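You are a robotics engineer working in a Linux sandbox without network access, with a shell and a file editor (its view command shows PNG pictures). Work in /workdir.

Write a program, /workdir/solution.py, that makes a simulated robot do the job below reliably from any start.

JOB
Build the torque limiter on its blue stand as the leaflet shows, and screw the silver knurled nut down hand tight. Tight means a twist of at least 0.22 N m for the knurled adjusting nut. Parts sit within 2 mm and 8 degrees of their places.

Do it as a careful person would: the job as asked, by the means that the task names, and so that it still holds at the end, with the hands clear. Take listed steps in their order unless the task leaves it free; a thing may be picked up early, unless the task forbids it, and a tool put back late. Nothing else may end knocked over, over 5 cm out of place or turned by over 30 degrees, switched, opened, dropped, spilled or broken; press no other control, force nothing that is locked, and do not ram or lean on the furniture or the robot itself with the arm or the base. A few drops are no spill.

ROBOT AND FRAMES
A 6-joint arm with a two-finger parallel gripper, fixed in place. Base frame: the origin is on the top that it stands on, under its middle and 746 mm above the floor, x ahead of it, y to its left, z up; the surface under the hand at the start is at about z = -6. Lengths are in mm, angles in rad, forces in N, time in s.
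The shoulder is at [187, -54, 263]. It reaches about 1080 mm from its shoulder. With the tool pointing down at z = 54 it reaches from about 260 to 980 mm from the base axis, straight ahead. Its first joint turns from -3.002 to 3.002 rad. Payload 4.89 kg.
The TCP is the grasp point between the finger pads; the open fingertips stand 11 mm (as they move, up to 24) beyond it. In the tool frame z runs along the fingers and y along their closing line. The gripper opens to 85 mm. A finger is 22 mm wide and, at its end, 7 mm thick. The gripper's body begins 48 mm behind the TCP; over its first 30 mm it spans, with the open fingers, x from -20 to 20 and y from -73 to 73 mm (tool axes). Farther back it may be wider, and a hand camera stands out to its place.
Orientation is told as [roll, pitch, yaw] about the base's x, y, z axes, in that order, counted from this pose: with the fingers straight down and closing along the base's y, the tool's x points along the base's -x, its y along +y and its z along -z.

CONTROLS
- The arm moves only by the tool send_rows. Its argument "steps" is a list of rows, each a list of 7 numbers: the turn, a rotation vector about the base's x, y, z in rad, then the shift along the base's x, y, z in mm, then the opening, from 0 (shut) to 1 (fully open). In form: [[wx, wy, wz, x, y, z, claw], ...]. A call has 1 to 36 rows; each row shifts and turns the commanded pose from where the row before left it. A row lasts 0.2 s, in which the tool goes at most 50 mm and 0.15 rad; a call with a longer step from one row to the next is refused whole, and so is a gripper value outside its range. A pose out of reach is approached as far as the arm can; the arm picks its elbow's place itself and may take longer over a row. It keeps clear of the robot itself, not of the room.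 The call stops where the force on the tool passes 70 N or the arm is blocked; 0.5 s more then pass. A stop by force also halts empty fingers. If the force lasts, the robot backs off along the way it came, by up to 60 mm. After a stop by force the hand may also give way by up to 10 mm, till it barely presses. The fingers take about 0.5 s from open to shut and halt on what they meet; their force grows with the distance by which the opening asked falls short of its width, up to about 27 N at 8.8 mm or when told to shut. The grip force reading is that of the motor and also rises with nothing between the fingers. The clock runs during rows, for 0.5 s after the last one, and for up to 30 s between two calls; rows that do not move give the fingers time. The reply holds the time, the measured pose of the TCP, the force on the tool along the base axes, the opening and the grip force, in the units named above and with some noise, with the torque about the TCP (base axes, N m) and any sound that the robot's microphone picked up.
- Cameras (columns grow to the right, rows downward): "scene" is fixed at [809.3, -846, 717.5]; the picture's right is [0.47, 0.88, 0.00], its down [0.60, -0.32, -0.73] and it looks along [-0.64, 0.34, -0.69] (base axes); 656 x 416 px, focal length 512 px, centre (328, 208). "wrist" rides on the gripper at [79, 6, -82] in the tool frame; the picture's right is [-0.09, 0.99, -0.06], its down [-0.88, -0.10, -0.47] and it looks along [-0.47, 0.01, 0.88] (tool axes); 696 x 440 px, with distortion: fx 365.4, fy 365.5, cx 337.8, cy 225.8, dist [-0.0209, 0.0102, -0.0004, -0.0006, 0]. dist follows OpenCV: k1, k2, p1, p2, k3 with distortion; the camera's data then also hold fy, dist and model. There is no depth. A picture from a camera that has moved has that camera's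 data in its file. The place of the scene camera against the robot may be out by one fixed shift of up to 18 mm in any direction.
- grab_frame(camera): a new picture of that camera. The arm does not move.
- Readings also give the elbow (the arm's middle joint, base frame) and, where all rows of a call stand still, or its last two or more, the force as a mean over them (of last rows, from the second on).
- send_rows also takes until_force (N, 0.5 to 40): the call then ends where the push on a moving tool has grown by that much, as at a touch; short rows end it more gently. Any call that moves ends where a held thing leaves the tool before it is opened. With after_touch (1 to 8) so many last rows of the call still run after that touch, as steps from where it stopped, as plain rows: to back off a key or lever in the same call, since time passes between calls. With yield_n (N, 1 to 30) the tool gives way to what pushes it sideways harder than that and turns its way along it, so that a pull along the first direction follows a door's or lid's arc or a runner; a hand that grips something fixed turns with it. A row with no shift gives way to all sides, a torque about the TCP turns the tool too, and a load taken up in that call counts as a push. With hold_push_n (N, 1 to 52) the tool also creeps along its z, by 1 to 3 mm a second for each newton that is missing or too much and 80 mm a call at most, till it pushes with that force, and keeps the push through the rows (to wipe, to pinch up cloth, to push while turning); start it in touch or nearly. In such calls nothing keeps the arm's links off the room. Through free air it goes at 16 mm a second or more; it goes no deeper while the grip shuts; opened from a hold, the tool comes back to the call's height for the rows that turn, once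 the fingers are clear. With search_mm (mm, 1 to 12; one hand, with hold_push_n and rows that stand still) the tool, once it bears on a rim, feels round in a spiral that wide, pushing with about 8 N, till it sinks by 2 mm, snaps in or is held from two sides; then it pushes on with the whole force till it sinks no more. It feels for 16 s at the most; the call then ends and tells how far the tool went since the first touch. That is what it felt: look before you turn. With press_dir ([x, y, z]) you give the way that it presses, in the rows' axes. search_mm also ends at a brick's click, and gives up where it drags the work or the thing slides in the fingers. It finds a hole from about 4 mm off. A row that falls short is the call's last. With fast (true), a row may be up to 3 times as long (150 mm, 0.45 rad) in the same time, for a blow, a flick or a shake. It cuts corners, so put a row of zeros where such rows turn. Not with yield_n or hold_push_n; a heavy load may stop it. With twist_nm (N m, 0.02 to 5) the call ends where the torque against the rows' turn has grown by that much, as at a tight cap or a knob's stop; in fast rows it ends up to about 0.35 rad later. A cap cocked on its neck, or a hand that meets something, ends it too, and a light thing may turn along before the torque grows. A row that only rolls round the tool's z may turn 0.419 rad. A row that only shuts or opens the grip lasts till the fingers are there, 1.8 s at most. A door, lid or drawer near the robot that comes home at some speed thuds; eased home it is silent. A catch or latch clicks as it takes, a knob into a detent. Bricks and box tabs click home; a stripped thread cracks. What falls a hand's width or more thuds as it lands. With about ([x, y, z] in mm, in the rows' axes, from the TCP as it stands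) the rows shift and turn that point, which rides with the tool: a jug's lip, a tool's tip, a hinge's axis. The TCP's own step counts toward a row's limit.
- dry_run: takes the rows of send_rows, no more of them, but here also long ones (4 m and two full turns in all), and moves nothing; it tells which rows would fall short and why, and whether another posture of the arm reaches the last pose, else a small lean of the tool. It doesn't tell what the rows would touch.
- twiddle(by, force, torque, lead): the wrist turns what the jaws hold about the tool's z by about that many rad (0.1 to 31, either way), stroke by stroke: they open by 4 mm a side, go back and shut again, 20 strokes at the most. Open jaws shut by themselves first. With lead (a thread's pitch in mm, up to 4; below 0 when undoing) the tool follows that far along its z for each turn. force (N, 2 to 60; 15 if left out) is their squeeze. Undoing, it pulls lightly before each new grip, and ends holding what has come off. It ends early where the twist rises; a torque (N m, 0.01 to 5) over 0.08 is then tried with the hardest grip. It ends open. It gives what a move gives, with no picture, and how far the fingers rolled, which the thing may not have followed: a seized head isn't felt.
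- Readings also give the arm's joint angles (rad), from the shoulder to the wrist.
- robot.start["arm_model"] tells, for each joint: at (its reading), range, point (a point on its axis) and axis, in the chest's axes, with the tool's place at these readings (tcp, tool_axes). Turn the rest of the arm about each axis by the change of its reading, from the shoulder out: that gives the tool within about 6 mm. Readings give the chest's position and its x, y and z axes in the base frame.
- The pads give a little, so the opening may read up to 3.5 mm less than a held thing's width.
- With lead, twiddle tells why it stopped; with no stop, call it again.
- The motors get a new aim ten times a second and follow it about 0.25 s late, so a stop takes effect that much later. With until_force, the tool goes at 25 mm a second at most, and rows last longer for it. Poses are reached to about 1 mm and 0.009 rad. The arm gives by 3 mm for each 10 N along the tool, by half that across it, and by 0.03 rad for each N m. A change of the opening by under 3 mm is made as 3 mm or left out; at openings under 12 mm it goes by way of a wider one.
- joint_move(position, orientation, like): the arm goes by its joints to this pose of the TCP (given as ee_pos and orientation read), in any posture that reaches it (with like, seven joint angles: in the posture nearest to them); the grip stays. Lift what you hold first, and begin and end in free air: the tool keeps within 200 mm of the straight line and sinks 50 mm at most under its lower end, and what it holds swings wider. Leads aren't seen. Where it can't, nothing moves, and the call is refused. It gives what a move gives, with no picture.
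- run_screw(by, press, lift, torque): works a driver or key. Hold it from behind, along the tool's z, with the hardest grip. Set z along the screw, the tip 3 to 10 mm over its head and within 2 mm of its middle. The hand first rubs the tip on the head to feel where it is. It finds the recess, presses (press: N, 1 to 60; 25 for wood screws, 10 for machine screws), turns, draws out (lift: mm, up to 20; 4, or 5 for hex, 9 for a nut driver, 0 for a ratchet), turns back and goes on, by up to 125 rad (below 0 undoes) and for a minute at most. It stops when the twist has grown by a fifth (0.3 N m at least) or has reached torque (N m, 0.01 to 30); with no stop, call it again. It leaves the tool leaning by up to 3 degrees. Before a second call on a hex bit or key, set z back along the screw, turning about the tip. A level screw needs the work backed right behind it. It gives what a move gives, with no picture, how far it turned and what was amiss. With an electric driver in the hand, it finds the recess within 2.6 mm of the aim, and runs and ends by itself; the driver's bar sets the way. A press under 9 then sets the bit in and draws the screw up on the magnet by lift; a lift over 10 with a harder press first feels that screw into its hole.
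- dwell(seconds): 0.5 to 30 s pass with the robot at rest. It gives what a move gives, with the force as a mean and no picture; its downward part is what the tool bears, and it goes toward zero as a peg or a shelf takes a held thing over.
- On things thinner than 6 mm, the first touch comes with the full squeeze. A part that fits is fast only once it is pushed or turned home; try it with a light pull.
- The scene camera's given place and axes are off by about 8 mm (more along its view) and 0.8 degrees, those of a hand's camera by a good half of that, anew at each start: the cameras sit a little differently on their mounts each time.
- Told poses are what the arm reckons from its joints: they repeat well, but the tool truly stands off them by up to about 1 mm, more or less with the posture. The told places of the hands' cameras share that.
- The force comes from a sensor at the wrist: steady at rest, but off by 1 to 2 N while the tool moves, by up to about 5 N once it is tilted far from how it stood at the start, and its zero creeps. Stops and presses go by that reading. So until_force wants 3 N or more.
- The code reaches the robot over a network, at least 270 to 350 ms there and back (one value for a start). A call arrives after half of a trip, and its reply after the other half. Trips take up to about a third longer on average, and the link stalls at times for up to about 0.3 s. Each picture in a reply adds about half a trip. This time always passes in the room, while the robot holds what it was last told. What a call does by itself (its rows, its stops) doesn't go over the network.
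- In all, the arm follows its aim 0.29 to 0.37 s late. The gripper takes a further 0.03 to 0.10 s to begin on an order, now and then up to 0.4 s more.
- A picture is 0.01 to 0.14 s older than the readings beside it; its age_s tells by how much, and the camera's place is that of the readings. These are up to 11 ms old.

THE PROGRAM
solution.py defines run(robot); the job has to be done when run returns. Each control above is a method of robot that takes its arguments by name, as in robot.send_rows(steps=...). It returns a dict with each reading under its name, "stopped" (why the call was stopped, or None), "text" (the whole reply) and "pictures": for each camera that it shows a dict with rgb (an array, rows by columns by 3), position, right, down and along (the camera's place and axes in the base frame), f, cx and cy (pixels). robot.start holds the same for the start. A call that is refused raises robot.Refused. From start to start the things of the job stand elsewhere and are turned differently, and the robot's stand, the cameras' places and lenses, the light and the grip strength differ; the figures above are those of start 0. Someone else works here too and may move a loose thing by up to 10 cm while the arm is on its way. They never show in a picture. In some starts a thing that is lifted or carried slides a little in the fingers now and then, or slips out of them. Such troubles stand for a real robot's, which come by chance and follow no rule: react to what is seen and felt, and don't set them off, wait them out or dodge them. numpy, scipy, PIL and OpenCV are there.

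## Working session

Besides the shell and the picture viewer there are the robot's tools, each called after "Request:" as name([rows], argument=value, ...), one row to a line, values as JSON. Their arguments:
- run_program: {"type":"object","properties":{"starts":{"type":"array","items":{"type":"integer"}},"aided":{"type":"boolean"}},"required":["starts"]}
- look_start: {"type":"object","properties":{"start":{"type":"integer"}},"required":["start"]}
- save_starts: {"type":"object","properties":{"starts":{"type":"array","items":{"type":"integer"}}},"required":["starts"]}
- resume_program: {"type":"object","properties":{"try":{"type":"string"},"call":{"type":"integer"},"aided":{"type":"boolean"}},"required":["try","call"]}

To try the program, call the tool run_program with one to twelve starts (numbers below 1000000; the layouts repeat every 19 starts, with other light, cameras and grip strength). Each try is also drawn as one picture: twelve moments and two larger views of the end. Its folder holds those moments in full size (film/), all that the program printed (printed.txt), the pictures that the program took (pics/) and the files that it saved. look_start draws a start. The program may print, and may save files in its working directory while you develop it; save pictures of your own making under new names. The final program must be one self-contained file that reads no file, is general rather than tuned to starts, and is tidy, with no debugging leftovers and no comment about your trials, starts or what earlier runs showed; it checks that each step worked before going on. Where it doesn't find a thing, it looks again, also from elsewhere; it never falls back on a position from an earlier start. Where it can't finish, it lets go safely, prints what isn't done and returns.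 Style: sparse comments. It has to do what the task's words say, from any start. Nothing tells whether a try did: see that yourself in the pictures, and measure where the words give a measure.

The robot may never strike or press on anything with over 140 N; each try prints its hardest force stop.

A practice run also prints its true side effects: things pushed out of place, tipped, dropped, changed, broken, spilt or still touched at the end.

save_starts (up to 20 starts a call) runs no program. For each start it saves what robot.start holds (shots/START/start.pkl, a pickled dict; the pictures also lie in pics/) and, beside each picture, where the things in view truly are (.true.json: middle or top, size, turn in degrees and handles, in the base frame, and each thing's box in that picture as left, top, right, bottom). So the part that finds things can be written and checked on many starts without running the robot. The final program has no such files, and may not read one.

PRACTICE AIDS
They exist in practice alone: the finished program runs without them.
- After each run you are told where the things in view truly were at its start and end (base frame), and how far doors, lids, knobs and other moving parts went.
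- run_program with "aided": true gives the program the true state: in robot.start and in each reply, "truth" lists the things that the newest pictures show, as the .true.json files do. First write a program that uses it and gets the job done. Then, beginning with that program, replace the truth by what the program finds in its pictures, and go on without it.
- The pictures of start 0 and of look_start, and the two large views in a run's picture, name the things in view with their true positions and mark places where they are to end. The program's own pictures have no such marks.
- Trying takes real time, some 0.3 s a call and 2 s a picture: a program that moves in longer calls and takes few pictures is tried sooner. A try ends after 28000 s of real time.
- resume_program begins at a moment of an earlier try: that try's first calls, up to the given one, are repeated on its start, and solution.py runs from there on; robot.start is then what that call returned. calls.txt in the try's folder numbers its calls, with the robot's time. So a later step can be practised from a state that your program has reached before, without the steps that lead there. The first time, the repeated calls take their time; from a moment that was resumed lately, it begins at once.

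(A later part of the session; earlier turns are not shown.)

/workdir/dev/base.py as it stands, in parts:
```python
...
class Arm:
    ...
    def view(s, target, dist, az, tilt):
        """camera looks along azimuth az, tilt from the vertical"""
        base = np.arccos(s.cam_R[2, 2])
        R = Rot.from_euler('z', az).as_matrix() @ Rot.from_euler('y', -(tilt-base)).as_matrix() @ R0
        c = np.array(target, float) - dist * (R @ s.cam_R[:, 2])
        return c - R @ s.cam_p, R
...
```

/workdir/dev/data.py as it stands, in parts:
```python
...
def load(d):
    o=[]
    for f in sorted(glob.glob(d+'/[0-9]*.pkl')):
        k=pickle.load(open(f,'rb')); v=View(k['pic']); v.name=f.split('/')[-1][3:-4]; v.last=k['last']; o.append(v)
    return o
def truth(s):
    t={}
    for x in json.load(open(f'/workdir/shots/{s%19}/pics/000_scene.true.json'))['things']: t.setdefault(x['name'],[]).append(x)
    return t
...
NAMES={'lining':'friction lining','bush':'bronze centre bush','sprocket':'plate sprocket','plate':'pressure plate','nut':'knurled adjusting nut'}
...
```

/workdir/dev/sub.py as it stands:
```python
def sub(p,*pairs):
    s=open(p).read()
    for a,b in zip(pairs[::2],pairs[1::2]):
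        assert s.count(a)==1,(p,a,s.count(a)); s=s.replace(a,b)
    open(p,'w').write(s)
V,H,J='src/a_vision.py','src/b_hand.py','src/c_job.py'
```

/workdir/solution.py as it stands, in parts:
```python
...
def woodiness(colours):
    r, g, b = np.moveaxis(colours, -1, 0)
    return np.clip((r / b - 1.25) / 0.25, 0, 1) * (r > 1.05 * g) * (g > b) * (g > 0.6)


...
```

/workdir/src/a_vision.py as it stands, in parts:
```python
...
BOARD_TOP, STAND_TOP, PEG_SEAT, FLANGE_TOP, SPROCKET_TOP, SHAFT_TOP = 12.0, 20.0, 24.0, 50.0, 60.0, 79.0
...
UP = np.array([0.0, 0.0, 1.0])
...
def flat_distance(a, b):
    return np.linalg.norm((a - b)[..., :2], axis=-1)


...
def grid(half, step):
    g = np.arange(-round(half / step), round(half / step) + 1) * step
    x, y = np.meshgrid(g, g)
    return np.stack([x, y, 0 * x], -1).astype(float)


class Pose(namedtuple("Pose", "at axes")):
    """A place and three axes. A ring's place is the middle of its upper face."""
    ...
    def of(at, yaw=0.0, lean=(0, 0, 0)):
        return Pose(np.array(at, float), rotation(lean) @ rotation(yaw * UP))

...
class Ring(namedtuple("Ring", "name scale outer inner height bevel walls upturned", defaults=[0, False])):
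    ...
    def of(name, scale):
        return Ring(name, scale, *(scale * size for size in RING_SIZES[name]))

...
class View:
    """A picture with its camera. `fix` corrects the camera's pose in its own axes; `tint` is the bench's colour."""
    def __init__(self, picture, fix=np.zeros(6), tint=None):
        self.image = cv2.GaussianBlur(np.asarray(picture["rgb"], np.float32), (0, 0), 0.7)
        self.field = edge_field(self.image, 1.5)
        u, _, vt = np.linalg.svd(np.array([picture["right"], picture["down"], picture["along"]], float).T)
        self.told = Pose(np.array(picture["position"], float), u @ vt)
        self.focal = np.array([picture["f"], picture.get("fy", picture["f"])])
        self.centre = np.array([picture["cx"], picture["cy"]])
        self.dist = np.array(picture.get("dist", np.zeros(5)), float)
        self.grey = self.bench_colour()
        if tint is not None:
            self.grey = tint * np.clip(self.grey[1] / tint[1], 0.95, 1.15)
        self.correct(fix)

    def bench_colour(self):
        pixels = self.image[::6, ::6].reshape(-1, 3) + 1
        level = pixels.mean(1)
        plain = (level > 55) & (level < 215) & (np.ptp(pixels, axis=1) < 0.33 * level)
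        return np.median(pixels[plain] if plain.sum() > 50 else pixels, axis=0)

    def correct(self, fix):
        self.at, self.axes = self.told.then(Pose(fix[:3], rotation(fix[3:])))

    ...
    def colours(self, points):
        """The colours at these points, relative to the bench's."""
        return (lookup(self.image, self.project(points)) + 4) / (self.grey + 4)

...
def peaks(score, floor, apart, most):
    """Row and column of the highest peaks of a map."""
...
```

```bash
cd /workdir && python3 - <<'E'
exec(open('dev/sub.py').read())
sub(V,'''        self.grey = self.bench_colour()
        if tint is not None:
            self.grey = tint * np.clip(self.grey[1] / tint[1], 0.95, 1.15)
        self.correct(fix)

    def bench_colour(self):
        pixels = self.image[::6, ::6].reshape(-1, 3) + 1
        level = pixels.mean(1)
        plain = (level > 55) & (level < 215) & (np.ptp(pixels, axis=1) < 0.33 * level)
''','''        if tint is None:
            self.grey = self.usual_colour(self.usual_colour(np.ones(3), 0.7), 0.25)
        else:
            self.grey = tint * np.clip(self.usual_colour(tint, 0.25)[1] / tint[1], 0.95, 1.15)
        self.correct(fix)

    def usual_colour(self, hue, spread):
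        """The middle colour of the pixels that are close to this hue and neither dark nor glaring."""
        pixels = self.image[::6, ::6].reshape(-1, 3) + 1
        level = pixels.mean(1)
        plain = (level > 55) & (level < 215) & (np.ptp(np.log(pixels / hue), axis=1) < spread)
''')
E
cat > dev/t34.py <<'E'
exec(open('/workdir/dev/data.py').read())
D=pickle.load(open('dev/tints.pkl','rb'))
F={s:d+'/pics/000_scene.png' for s,(d,_) in D.items()}
for d in glob.glob('shots/*'): F[int(d[6:])]=d+'/pics/000_scene.png'
rows=[]
def bc(view, stand, lo, span, ymax):
    points = stand.at + grid(700, 5) + BOARD_TOP * UP
    r,g,b=np.moveaxis(view.colours(points),-1,0)
    wood = np.clip((r / b - lo) / span, 0, 1) * (r > 1.05 * g) * (g > b) * (g > 0.6)*(g<ymax*b)
    score = cv2.GaussianBlur(wood, (0, 0), 14) - cv2.GaussianBlur(wood, (0, 0), 40)
    score *= np.clip(2 - np.linalg.norm(points - stand.at, axis=-1) / 260, 0, 1)
    return [(points[at],score[at]) for at in peaks(score, 0.03, 40, 3)]
VAR=[(1.25,.25,9),(1.25,.25,2),(1.15,.2,2),(1.15,.25,1.8)]
R={v:[] for v in VAR}
for s,f in F.items():
    j=json.load(open(f[:-4]+'.json')); j['rgb']=cv2.imread(f)[:,:,::-1]; v=View(j)
    T=truth(s); st=T['limiter stand'][0]; stand=Pose.of([*st['centre'][:2],st['foot_top_z'][0]])
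    bd=np.mean([x['centre'] for n in ('lining','bush','sprocket','plate') for x in T.get(NAMES[n],[])],0)
    c=np.median(v.colours(bd+grid(60,5)).reshape(-1,3),0); rows.append((c[0]/c[2],s,c,c[0]/c[1],c[1]/c[2]))
    for var in VAR:
        b=bc(v,stand,*var); good=max([x for p,x in b if flat_distance(p,bd)<110],default=0); bad=max([x for p,x in b if flat_distance(p,bd)>=110],default=0)
        R[var].append((s,good,bad))
rows.sort(key=lambda r:r[0])
for r in rows[:4]+rows[-2:]: print('%.2f'%r[0],r[1],r[2],'%.2f %.2f'%r[3:])
for var in VAR:
    A=np.array(R[var]); print(var,np.percentile(A[:,1],[0,1,5,50]),'margin',np.percentile(A[:,1]-A[:,2],[0,1,5]),A[(A[:,1]<.1)|(A[:,1]<A[:,2])].round(2).tolist(),'2nd',(A[:,2]>.1).mean())
E
python3 dev/t34.py
```

```text
1.25 29 [1.21 1.06 0.96] 1.14 1.10
1.27 220 [1.48 1.27 1.16] 1.17 1.09
1.29 3030 [1.65 1.53 1.28] 1.08 1.19
1.30 169 [1.1  1.   0.85] 1.11 1.18
1.63 3087 [1.19 1.04 0.73] 1.14 1.43
1.64 3007 [1.4  1.2  0.85] 1.16 1.41
(1.25, 0.25, 9) [0.08 0.12 0.18 0.4 ] margin [-0.06  0.02  0.1 ] [[220.0, 0.1, 0.16], [3030.0, 0.08, 0.14]] 2nd 0.5311004784688995
(1.25, 0.25, 2) [0.08 0.12 0.18 0.4 ] margin [-0.03  0.09  0.13] [[220.0, 0.1, 0.08], [3030.0, 0.08, 0.1]] 2nd 0.44019138755980863
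(1.15, 0.2, 2) [0.31 0.33 0.39 0.46] margin [0.12 0.19 0.25] [] 2nd 0.49282296650717705
(1.15, 0.25, 1.8) [0.25 0.27 0.35 0.45] margin [0.08 0.19 0.23] [] 2nd 0.4880382775119617
```

```bash
cd /workdir && python3 - <<'E'
exec(open('dev/sub.py').read())
sub(V,"np.clip((r / b - 1.25) / 0.25, 0, 1) * (r > 1.05 * g) * (g > b) * (g > 0.6)","np.clip((r / b - 1.15) / 0.2, 0, 1) * (r > 1.05 * g) * (g > b) * (g < 2 * b) * (g > 0.6)")
E
cat src/*.py > solution.py && python3 -m py_compile solution.py && grep -n bench_colour solution.py; awk 'length>120' solution.py | wc -l; diff final_v1.py solution.py; md5sum solution.py
```

```text
0
218,220c218,221
<         self.grey = self.bench_colour()
<         if tint is not None:
<             self.grey = tint * np.clip(self.grey[1] / tint[1], 0.95, 1.15)
---
>         if tint is None:
>             self.grey = self.usual_colour(self.usual_colour(np.ones(3), 0.7), 0.25)
>         else:
>             self.grey = tint * np.clip(self.usual_colour(tint, 0.25)[1] / tint[1], 0.95, 1.15)
223c224,225
<     def bench_colour(self):
---
>     def usual_colour(self, hue, spread):
>         """The middle colour of the pixels that are close to this hue and neither dark nor glaring."""
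226c228
<         plain = (level > 55) & (level < 215) & (np.ptp(pixels, axis=1) < 0.33 * level)
---
>         plain = (level > 55) & (level < 215) & (np.ptp(np.log(pixels / hue), axis=1) < spread)
401c403
<     return np.clip((r / b - 1.25) / 0.25, 0, 1) * (r > 1.05 * g) * (g > b) * (g > 0.6)
---
>     return np.clip((r / b - 1.15) / 0.2, 0, 1) * (r > 1.05 * g) * (g > b) * (g < 2 * b) * (g > 0.6)
1332458a55ddb30b7df93ed1d99046ed  solution.py
```

Request:
run_program(starts=[220,230,231,232,233,234,235,236,237,238,239,240])

```text
start 220: the program ran to its end; ended at 725 s after 278 calls; force stops 0; side effects: none; picture: runs/038_start220/film.png
truly, at the start (base frame, mm): limiter stand middle [571.0, -236.0, 35.0], turned 67.0 degrees; friction lining middle [719.0, -135.0, 21.0], turned 16.0 degrees; bronze centre bush middle [808.0, -131.0, 22.0], turned 0.0 degrees; plate sprocket middle [721.0, -222.0, 22.0], turned 172.0 degrees; friction lining middle [724.0, -315.0, 21.0], turned 156.0 degrees; pressure plate middle [811.0, -220.0, 22.0], turned 19.0 degrees; knurled adjusting nut middle [909.0, -219.0, 3.0], turned 101.0 degrees; coupling leaflet middle [259.0, -571.0, 130.0], turned -174.0 degrees; scrap tray middle [161.0, -412.0, 8.0], turned -174.0 degrees; upper coupling hub middle [193.0, -285.0, 26.0], turned -174.0 degrees; coupling stand middle [374.0, -281.0, 44.0], turned 176.0 degrees; parts board middle [144.0, -248.0, 5.0], turned -174.0 degrees; new spider middle [184.0, -202.0, 15.0], turned -174.0 degrees; cracked spider middle [90.0, -204.0, 15.0], turned -174.0 degrees
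truly, at the end (base frame, mm): limiter stand middle [570.0, -236.0, 35.0], turned 67.0 degrees; friction lining middle [570.0, -236.0, 57.0], turned -7.0 degrees; plate sprocket middle [570.0, -236.0, 52.0], turned 147.0 degrees; pressure plate middle [570.0, -236.0, 62.0], turned 67.0 degrees; knurled adjusting nut middle [570.0, -236.0, 73.0], turned -90.0 degrees; coupling stand middle [374.0, -281.0, 44.0], turned 176.0 degrees; parts board middle [767.0, -222.0, 9.0], turned -178.0 degrees; limiter leaflet middle [731.0, -494.0, 130.0], turned -173.0 degrees; upper coupling hub middle [193.0, -285.0, 26.0], turned -174.0 degrees; new spider middle [184.0, -202.0, 15.0], turned -174.0 degrees
The nut has to be taken again: it isn't between the fingers
The nut has to be taken again: stopped in row 5: the held thing left the tool; the commanded pose is now the measured one
The torque limiter is built and its nut is tight.

start 230: the program ran to its end; ended at 729 s after 294 calls; force stops 0; side effects: none; picture: runs/038_start230/film.png
truly, at the start (base frame, mm): limiter stand middle [722.0, -441.0, 34.0], turned 37.0 degrees; friction lining middle [633.0, -296.0, 20.0], turned 173.0 degrees; bronze centre bush middle [451.0, -394.0, 21.0], turned 136.0 degrees; plate sprocket middle [580.0, -370.0, 22.0], turned -19.0 degrees; friction lining middle [505.0, -317.0, 20.0], turned 128.0 degrees; pressure plate middle [529.0, -448.0, 22.0], turned -29.0 degrees; knurled adjusting nut middle [502.0, -515.0, 2.0], turned -49.0 degrees; parts board middle [543.0, -344.0, 8.0], turned -35.0 degrees
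truly, at the end (base frame, mm): limiter stand middle [722.0, -441.0, 34.0], turned 37.0 degrees; plate sprocket middle [722.0, -442.0, 52.0], turned -23.0 degrees; friction lining middle [722.0, -441.0, 58.0], turned 130.0 degrees; pressure plate middle [722.0, -441.0, 63.0], turned 37.0 degrees; knurled adjusting nut middle [722.0, -441.0, 74.0], turned -73.0 degrees; parts board middle [543.0, -345.0, 8.0], turned -35.0 degrees; coupling stand middle [869.0, -598.0, 43.0], turned 6.0 degrees; limiter leaflet middle [780.0, -145.0, 132.0], turned -33.0 degrees
The sprocket has to be taken again: stopped in row 5: the held thing left the tool; the commanded pose is now the measured one
The nut has to be taken again: stopped in row 3: the held thing left the tool; the commanded pose is now the measured one
The torque limiter is built and its nut is tight.

start 231: the program ran to its end; ended at 614 s after 246 calls; force stops 0; side effects: none; picture: runs/038_start231/film.png
truly, at the start (base frame, mm): limiter stand middle [113.0, 828.0, 38.0], turned -129.0 degrees; friction lining middle [-41.0, 611.0, 24.0], turned 89.0 degrees; bronze centre bush middle [148.0, 519.0, 24.0], turned -91.0 degrees; plate sprocket middle [51.0, 612.0, 25.0], turned -113.0 degrees; friction lining middle [53.0, 517.0, 24.0], turned -107.0 degrees; pressure plate middle [147.0, 614.0, 25.0], turned 125.0 degrees; knurled adjusting nut middle [232.0, 578.0, 5.0], turned -161.0 degrees; parts board middle [53.0, 565.0, 10.0], turned 91.0 degrees
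truly, at the end (base frame, mm): limiter stand middle [113.0, 827.0, 38.0], turned -129.0 degrees; plate sprocket middle [113.0, 827.0, 56.0], turned -109.0 degrees; friction lining middle [114.0, 827.0, 61.0], turned -114.0 degrees; pressure plate middle [113.0, 828.0, 67.0], turned 50.0 degrees; knurled adjusting nut middle [113.0, 827.0, 78.0], turned 22.0 degrees; coupling stand middle [-10.0, 1004.0, 46.0], turned 66.0 degrees; parts board middle [53.0, 565.0, 10.0], turned 91.0 degrees; limiter leaflet middle [-225.0, 642.0, 122.0], turned 95.0 degrees
The torque limiter is built and its nut is tight.

start 232: the program ran to its end; ended at 649 s after 261 calls; force stops 0; side effects: none; picture: runs/038_start232/film.png
truly, at the start (base frame, mm): limiter stand middle [434.0, -263.0, 42.0], turned -99.0 degrees; friction lining middle [665.0, -261.0, 28.0], turned -165.0 degrees; bronze centre bush middle [761.0, -270.0, 29.0], turned 158.0 degrees; plate sprocket middle [656.0, -355.0, 29.0], turned -25.0 degrees; friction lining middle [644.0, -452.0, 28.0], turned 0.0 degrees; pressure plate middle [751.0, -365.0, 29.0], turned -144.0 degrees; knurled adjusting nut middle [773.0, -492.0, 21.0], turned -150.0 degrees; coupling leaflet middle [111.0, -573.0, 126.0], turned 175.0 degrees; scrap tray middle [45.0, -399.0, 13.0], turned 175.0 degrees; upper coupling hub middle [56.0, -281.0, 29.0], turned 174.0 degrees; coupling stand middle [255.0, -346.0, 50.0], turned -172.0 degrees; new spider middle [64.0, -202.0, 19.0], turned 174.0 degrees; parts board middle [18.0, -237.0, 9.0], turned 174.0 degrees
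truly, at the end (base frame, mm): limiter stand middle [434.0, -263.0, 42.0], turned -99.0 degrees; friction lining middle [434.0, -263.0, 66.0], turned -177.0 degrees; plate sprocket middle [435.0, -263.0, 61.0], turned -39.0 degrees; pressure plate middle [434.0, -263.0, 71.0], turned -99.0 degrees; knurled adjusting nut middle [434.0, -263.0, 83.0], turned 170.0 degrees; coupling stand middle [255.0, -346.0, 50.0], turned -172.0 degrees; parts board middle [703.0, -360.0, 14.0], turned 174.0 degrees; limiter leaflet middle [580.0, -619.0, 126.0], turned 176.0 degrees; upper coupling hub middle [56.0, -281.0, 29.0], turned 174.0 degrees
The lining has to be taken again: stopped in row 28: the held thing left the tool; the commanded pose is now the measured one
The torque limiter is built and its nut is tight.

start 233: the program ran to its end; ended at 780 s after 267 calls; force stops 0; side effects: none; picture: runs/038_start233/film.png
truly, at the start (base frame, mm): limiter stand middle [871.0, -79.0, 33.0], turned -160.0 degrees; friction lining middle [710.0, 31.0, 20.0], turned 179.0 degrees; bronze centre bush middle [619.0, -135.0, 21.0], turned -164.0 degrees; plate sprocket middle [708.0, -55.0, 21.0], turned 167.0 degrees; friction lining middle [623.0, -51.0, 20.0], turned -170.0 degrees; pressure plate middle [703.0, -139.0, 21.0], turned 21.0 degrees; knurled adjusting nut middle [893.0, -190.0, 3.0], turned -145.0 degrees; lid middle [211.0, 236.0, 153.0], turned 39.0 degrees; wooden mallet middle [466.0, 164.0, 24.0], turned 78.0 degrees; bench oil can middle [211.0, 236.0, 79.0], turned 39.0 degrees; limiter leaflet middle [764.0, 195.0, 120.0], turned -8.0 degrees
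truly, at the end (base frame, mm): limiter stand middle [912.0, -25.0, 33.0], turned -160.0 degrees; plate sprocket middle [913.0, -25.0, 49.0], turned 159.0 degrees; friction lining middle [912.0, -25.0, 54.0], turned -166.0 degrees; pressure plate middle [912.0, -25.0, 58.0], turned 20.0 degrees; knurled adjusting nut middle [912.0, -25.0, 69.0], turned 31.0 degrees; coupling stand middle [1071.0, -107.0, 47.0], turned -17.0 degrees; limiter leaflet middle [764.0, 195.0, 120.0], turned -8.0 degrees; parts board middle [665.0, -53.0, 9.0], turned -3.0 degrees; coupling leaflet middle [1245.0, 154.0, 120.0], turned -5.0 degrees; scrap tray middle [1311.0, -21.0, 9.0], turned -5.0 degrees
The stand has to be measured again: the pictures of the stand don't agree
The torque limiter is built and its nut is tight.

start 234: the program ran to its end; ended at 673 s after 270 calls; force stops 0; side effects: none; picture: runs/038_start234/film.png
truly, at the start (base frame, mm): limiter stand middle [618.0, -668.0, 40.0], turned 24.0 degrees; friction lining middle [568.0, -528.0, 26.0], turned -86.0 degrees; bronze centre bush middle [359.0, -523.0, 27.0], turned -78.0 degrees; plate sprocket middle [483.0, -567.0, 27.0], turned 119.0 degrees; friction lining middle [399.0, -606.0, 26.0], turned 123.0 degrees; pressure plate middle [444.0, -483.0, 27.0], turned 163.0 degrees; knurled adjusting nut middle [646.0, -532.0, 8.0], turned 145.0 degrees; wooden mallet middle [421.0, -290.0, 31.0], turned 43.0 degrees; parts board middle [463.0, -524.0, 13.0], turned -64.0 degrees; bench oil can middle [346.0, 10.0, 85.0], turned -14.0 degrees
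truly, at the end (base frame, mm): limiter stand middle [618.0, -668.0, 40.0], turned 24.0 degrees; friction lining middle [618.0, -668.0, 63.0], turned -89.0 degrees; plate sprocket middle [618.0, -668.0, 58.0], turned 125.0 degrees; pressure plate middle [618.0, -668.0, 68.0], turned -155.0 degrees; knurled adjusting nut middle [618.0, -668.0, 80.0], turned -80.0 degrees; coupling stand middle [774.0, -818.0, 50.0], turned -49.0 degrees; parts board middle [462.0, -524.0, 13.0], turned -64.0 degrees; limiter leaflet middle [737.0, -405.0, 129.0], turned -44.0 degrees; upper coupling hub middle [892.0, -948.0, 28.0], turned -44.0 degrees; new spider middle [838.0, -1004.0, 18.0], turned -44.0 degrees
The plate has to be taken again: stopped in row 3: the held thing left the tool; the commanded pose is now the measured one
The torque limiter is built and its nut is tight.

start 235: the program ran to its end; ended at 628 s after 250 calls; force stops 0; side effects: none; picture: runs/038_start235/film.png
truly, at the start (base frame, mm): limiter stand middle [226.0, 462.0, 35.0], turned -113.0 degrees; friction lining middle [164.0, 634.0, 22.0], turned 75.0 degrees; bronze centre bush middle [181.0, 719.0, 23.0], turned -116.0 degrees; plate sprocket middle [251.0, 618.0, 23.0], turned 64.0 degrees; friction lining middle [267.0, 704.0, 22.0], turned -97.0 degrees; pressure plate middle [338.0, 604.0, 23.0], turned 86.0 degrees; knurled adjusting nut middle [242.0, 817.0, 5.0], turned -43.0 degrees; parts board middle [259.0, 661.0, 10.0], turned -100.0 degrees; coupling stand middle [276.0, 273.0, 47.0], turned -81.0 degrees
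truly, at the end (base frame, mm): limiter stand middle [225.0, 461.0, 35.0], turned -113.0 degrees; plate sprocket middle [226.0, 461.0, 52.0], turned 47.0 degrees; friction lining middle [226.0, 461.0, 57.0], turned -111.0 degrees; pressure plate middle [226.0, 461.0, 62.0], turned 65.0 degrees; knurled adjusting nut middle [225.0, 461.0, 73.0], turned -86.0 degrees; coupling stand middle [276.0, 273.0, 47.0], turned -81.0 degrees; parts board middle [259.0, 661.0, 10.0], turned -100.0 degrees; limiter leaflet middle [533.0, 603.0, 132.0], turned -93.0 degrees; upper coupling hub middle [278.0, 101.0, 28.0], turned -89.0 degrees; new spider middle [193.0, 99.0, 17.0], turned -89.0 degrees; parts board middle [236.0, 55.0, 7.0], turned -89.0 degrees
The torque limiter is built and its nut is tight.

start 236: the program ran to its end; ended at 682 s after 267 calls; force stops 0; side effects: none; picture: runs/038_start236/film.png
truly, at the start (base frame, mm): limiter stand middle [641.0, -550.0, 32.0], turned 37.0 degrees; friction lining middle [373.0, -602.0, 18.0], turned -50.0 degrees; bronze centre bush middle [315.0, -531.0, 19.0], turned 125.0 degrees; plate sprocket middle [444.0, -546.0, 19.0], turned -66.0 degrees; friction lining middle [516.0, -486.0, 18.0], turned -57.0 degrees; pressure plate middle [386.0, -474.0, 19.0], turned -25.0 degrees; knurled adjusting nut middle [350.0, -386.0, 0.0], turned -135.0 degrees; parts board middle [415.0, -509.0, 6.0], turned -51.0 degrees
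truly, at the end (base frame, mm): limiter stand middle [641.0, -550.0, 32.0], turned 37.0 degrees; plate sprocket middle [641.0, -550.0, 50.0], turned -63.0 degrees; friction lining middle [640.0, -550.0, 55.0], turned -65.0 degrees; pressure plate middle [640.0, -550.0, 60.0], turned 37.0 degrees; knurled adjusting nut middle [641.0, -550.0, 71.0], turned 160.0 degrees; coupling stand middle [812.0, -622.0, 42.0], turned -42.0 degrees; parts board middle [414.0, -509.0, 6.0], turned -51.0 degrees; limiter leaflet middle [724.0, -257.0, 115.0], turned -37.0 degrees; coupling leaflet middle [1052.0, -522.0, 115.0], turned -38.0 degrees; parts board middle [908.0, -833.0, 2.0], turned -38.0 degrees; scrap tray middle [1010.0, -704.0, 4.0], turned -38.0 degrees
The torque limiter is built and its nut is tight.

start 237: the program ran to its end; ended at 668 s after 285 calls; force stops 0; side effects: none; picture: runs/038_start237/film.png
truly, at the start (base frame, mm): limiter stand middle [137.0, 867.0, 33.0], turned -140.0 degrees; friction lining middle [228.0, 662.0, 20.0], turned -86.0 degrees; bronze centre bush middle [218.0, 573.0, 21.0], turned 81.0 degrees; plate sprocket middle [140.0, 674.0, 21.0], turned -93.0 degrees; friction lining middle [52.0, 685.0, 20.0], turned -83.0 degrees; pressure plate middle [128.0, 584.0, 21.0], turned 128.0 degrees; knurled adjusting nut middle [319.0, 648.0, 2.0], turned 33.0 degrees
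truly, at the end (base frame, mm): limiter stand middle [137.0, 867.0, 33.0], turned -140.0 degrees; plate sprocket middle [137.0, 867.0, 51.0], turned -100.0 degrees; friction lining middle [136.0, 867.0, 56.0], turned -89.0 degrees; pressure plate middle [137.0, 867.0, 61.0], turned -141.0 degrees; knurled adjusting nut middle [137.0, 867.0, 72.0], turned -14.0 degrees; coupling stand middle [212.0, 1030.0, 45.0], turned 122.0 degrees; limiter leaflet middle [-114.0, 758.0, 132.0], turned 82.0 degrees; parts board middle [134.0, 628.0, 7.0], turned 83.0 degrees; upper coupling hub middle [248.0, 1196.0, 23.0], turned 69.0 degrees; new spider middle [331.0, 1164.0, 15.0], turned 69.0 degrees; coupling leaflet middle [-53.0, 1224.0, 132.0], turned 82.0 degrees; parts board middle [306.0, 1224.0, 4.0], turned 69.0 degrees
The nut has to be taken again: it isn't between the fingers
The torque limiter is built and its nut is tight.

start 238: the program ran to its end; ended at 610 s after 248 calls; force stops 0; side effects: none; picture: runs/038_start238/film.png
truly, at the start (base frame, mm): limiter stand middle [494.0, -107.0, 35.0], turned 158.0 degrees; friction lining middle [633.0, -37.0, 22.0], turned 39.0 degrees; bronze centre bush middle [701.0, 14.0, 23.0], turned 39.0 degrees; plate sprocket middle [684.0, -104.0, 23.0], turned -128.0 degrees; friction lining middle [734.0, -173.0, 22.0], turned 42.0 degrees; pressure plate middle [751.0, -53.0, 23.0], turned 70.0 degrees; knurled adjusting nut middle [617.0, -268.0, 5.0], turned 13.0 degrees
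truly, at the end (base frame, mm): limiter stand middle [493.0, -106.0, 35.0], turned 158.0 degrees; friction lining middle [493.0, -107.0, 55.0], turned 32.0 degrees; plate sprocket middle [493.0, -107.0, 51.0], turned -141.0 degrees; pressure plate middle [493.0, -107.0, 60.0], turned -23.0 degrees; knurled adjusting nut middle [493.0, -106.0, 70.0], turned 95.0 degrees; coupling stand middle [302.0, -219.0, 46.0], turned -168.0 degrees; parts board middle [717.0, -78.0, 10.0], turned -143.0 degrees; limiter leaflet middle [703.0, -418.0, 131.0], turned -169.0 degrees; upper coupling hub middle [144.0, -250.0, 28.0], turned -168.0 degrees; new spider middle [126.0, -170.0, 17.0], turned -168.0 degrees
The torque limiter is built and its nut is tight.

start 239: the program ran to its end; ended at 627 s after 252 calls; force stops 0; side effects: none; picture: runs/038_start239/film.png
truly, at the start (base frame, mm): limiter stand middle [571.0, -236.0, 35.0], turned 67.0 degrees; friction lining middle [719.0, -135.0, 21.0], turned 16.0 degrees; bronze centre bush middle [808.0, -131.0, 22.0], turned 0.0 degrees; plate sprocket middle [721.0, -222.0, 22.0], turned 172.0 degrees; friction lining middle [724.0, -315.0, 21.0], turned 156.0 degrees; pressure plate middle [811.0, -220.0, 22.0], turned 19.0 degrees; knurled adjusting nut middle [909.0, -219.0, 3.0], turned 101.0 degrees; coupling stand middle [374.0, -281.0, 44.0], turned 176.0 degrees; upper coupling hub middle [193.0, -285.0, 26.0], turned -174.0 degrees; new spider middle [184.0, -202.0, 15.0], turned -174.0 degrees; parts board middle [144.0, -248.0, 5.0], turned -174.0 degrees; coupling leaflet middle [259.0, -571.0, 130.0], turned -174.0 degrees; scrap tray middle [161.0, -412.0, 8.0], turned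 -174.0 degrees; cracked spider middle [90.0, -204.0, 15.0], turned -174.0 degrees
truly, at the end (base frame, mm): limiter stand middle [548.0, -173.0, 35.0], turned 64.0 degrees; friction lining middle [548.0, -173.0, 57.0], turned 7.0 degrees; plate sprocket middle [548.0, -172.0, 52.0], turned -175.0 degrees; pressure plate middle [547.0, -173.0, 62.0], turned 64.0 degrees; knurled adjusting nut middle [548.0, -173.0, 73.0], turned -79.0 degrees; coupling stand middle [374.0, -281.0, 44.0], turned 176.0 degrees; parts board middle [766.0, -223.0, 9.0], turned -178.0 degrees; limiter leaflet middle [731.0, -494.0, 130.0], turned -173.0 degrees; new spider middle [184.0, -202.0, 15.0], turned -174.0 degrees; upper coupling hub middle [193.0, -285.0, 26.0], turned -174.0 degrees
The stand has to be measured again: the pictures of the stand don't agree
The torque limiter is built and its nut is tight.

start 240: the program ran to its end; ended at 647 s after 275 calls; force stops 0; side effects: none; picture: runs/038_start240/film.png
truly, at the start (base frame, mm): limiter stand middle [471.0, -107.0, 31.0], turned -40.0 degrees; friction lining middle [672.0, -191.0, 18.0], turned 170.0 degrees; bronze centre bush middle [767.0, -22.0, 19.0], turned 171.0 degrees; plate sprocket middle [676.0, -106.0, 19.0], turned 18.0 degrees; friction lining middle [764.0, -110.0, 18.0], turned 175.0 degrees; pressure plate middle [680.0, -19.0, 19.0], turned -149.0 degrees; knurled adjusting nut middle [546.0, -317.0, 1.0], turned 96.0 degrees
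truly, at the end (base frame, mm): limiter stand middle [470.0, -107.0, 31.0], turned -40.0 degrees; friction lining middle [470.0, -106.0, 53.0], turned 173.0 degrees; plate sprocket middle [470.0, -107.0, 48.0], turned 0.0 degrees; pressure plate middle [470.0, -106.0, 58.0], turned 139.0 degrees; knurled adjusting nut middle [470.0, -107.0, 68.0], turned 27.0 degrees; coupling stand middle [298.0, -268.0, 44.0], turned 175.0 degrees; parts board middle [720.0, -107.0, 6.0], turned 178.0 degrees; limiter leaflet middle [664.0, -461.0, 122.0], turned -168.0 degrees; new spider middle [103.0, -198.0, 13.0], turned -171.0 degrees; upper coupling hub middle [117.0, -282.0, 22.0], turned -171.0 degrees
The torque limiter is built and its nut is tight.
```

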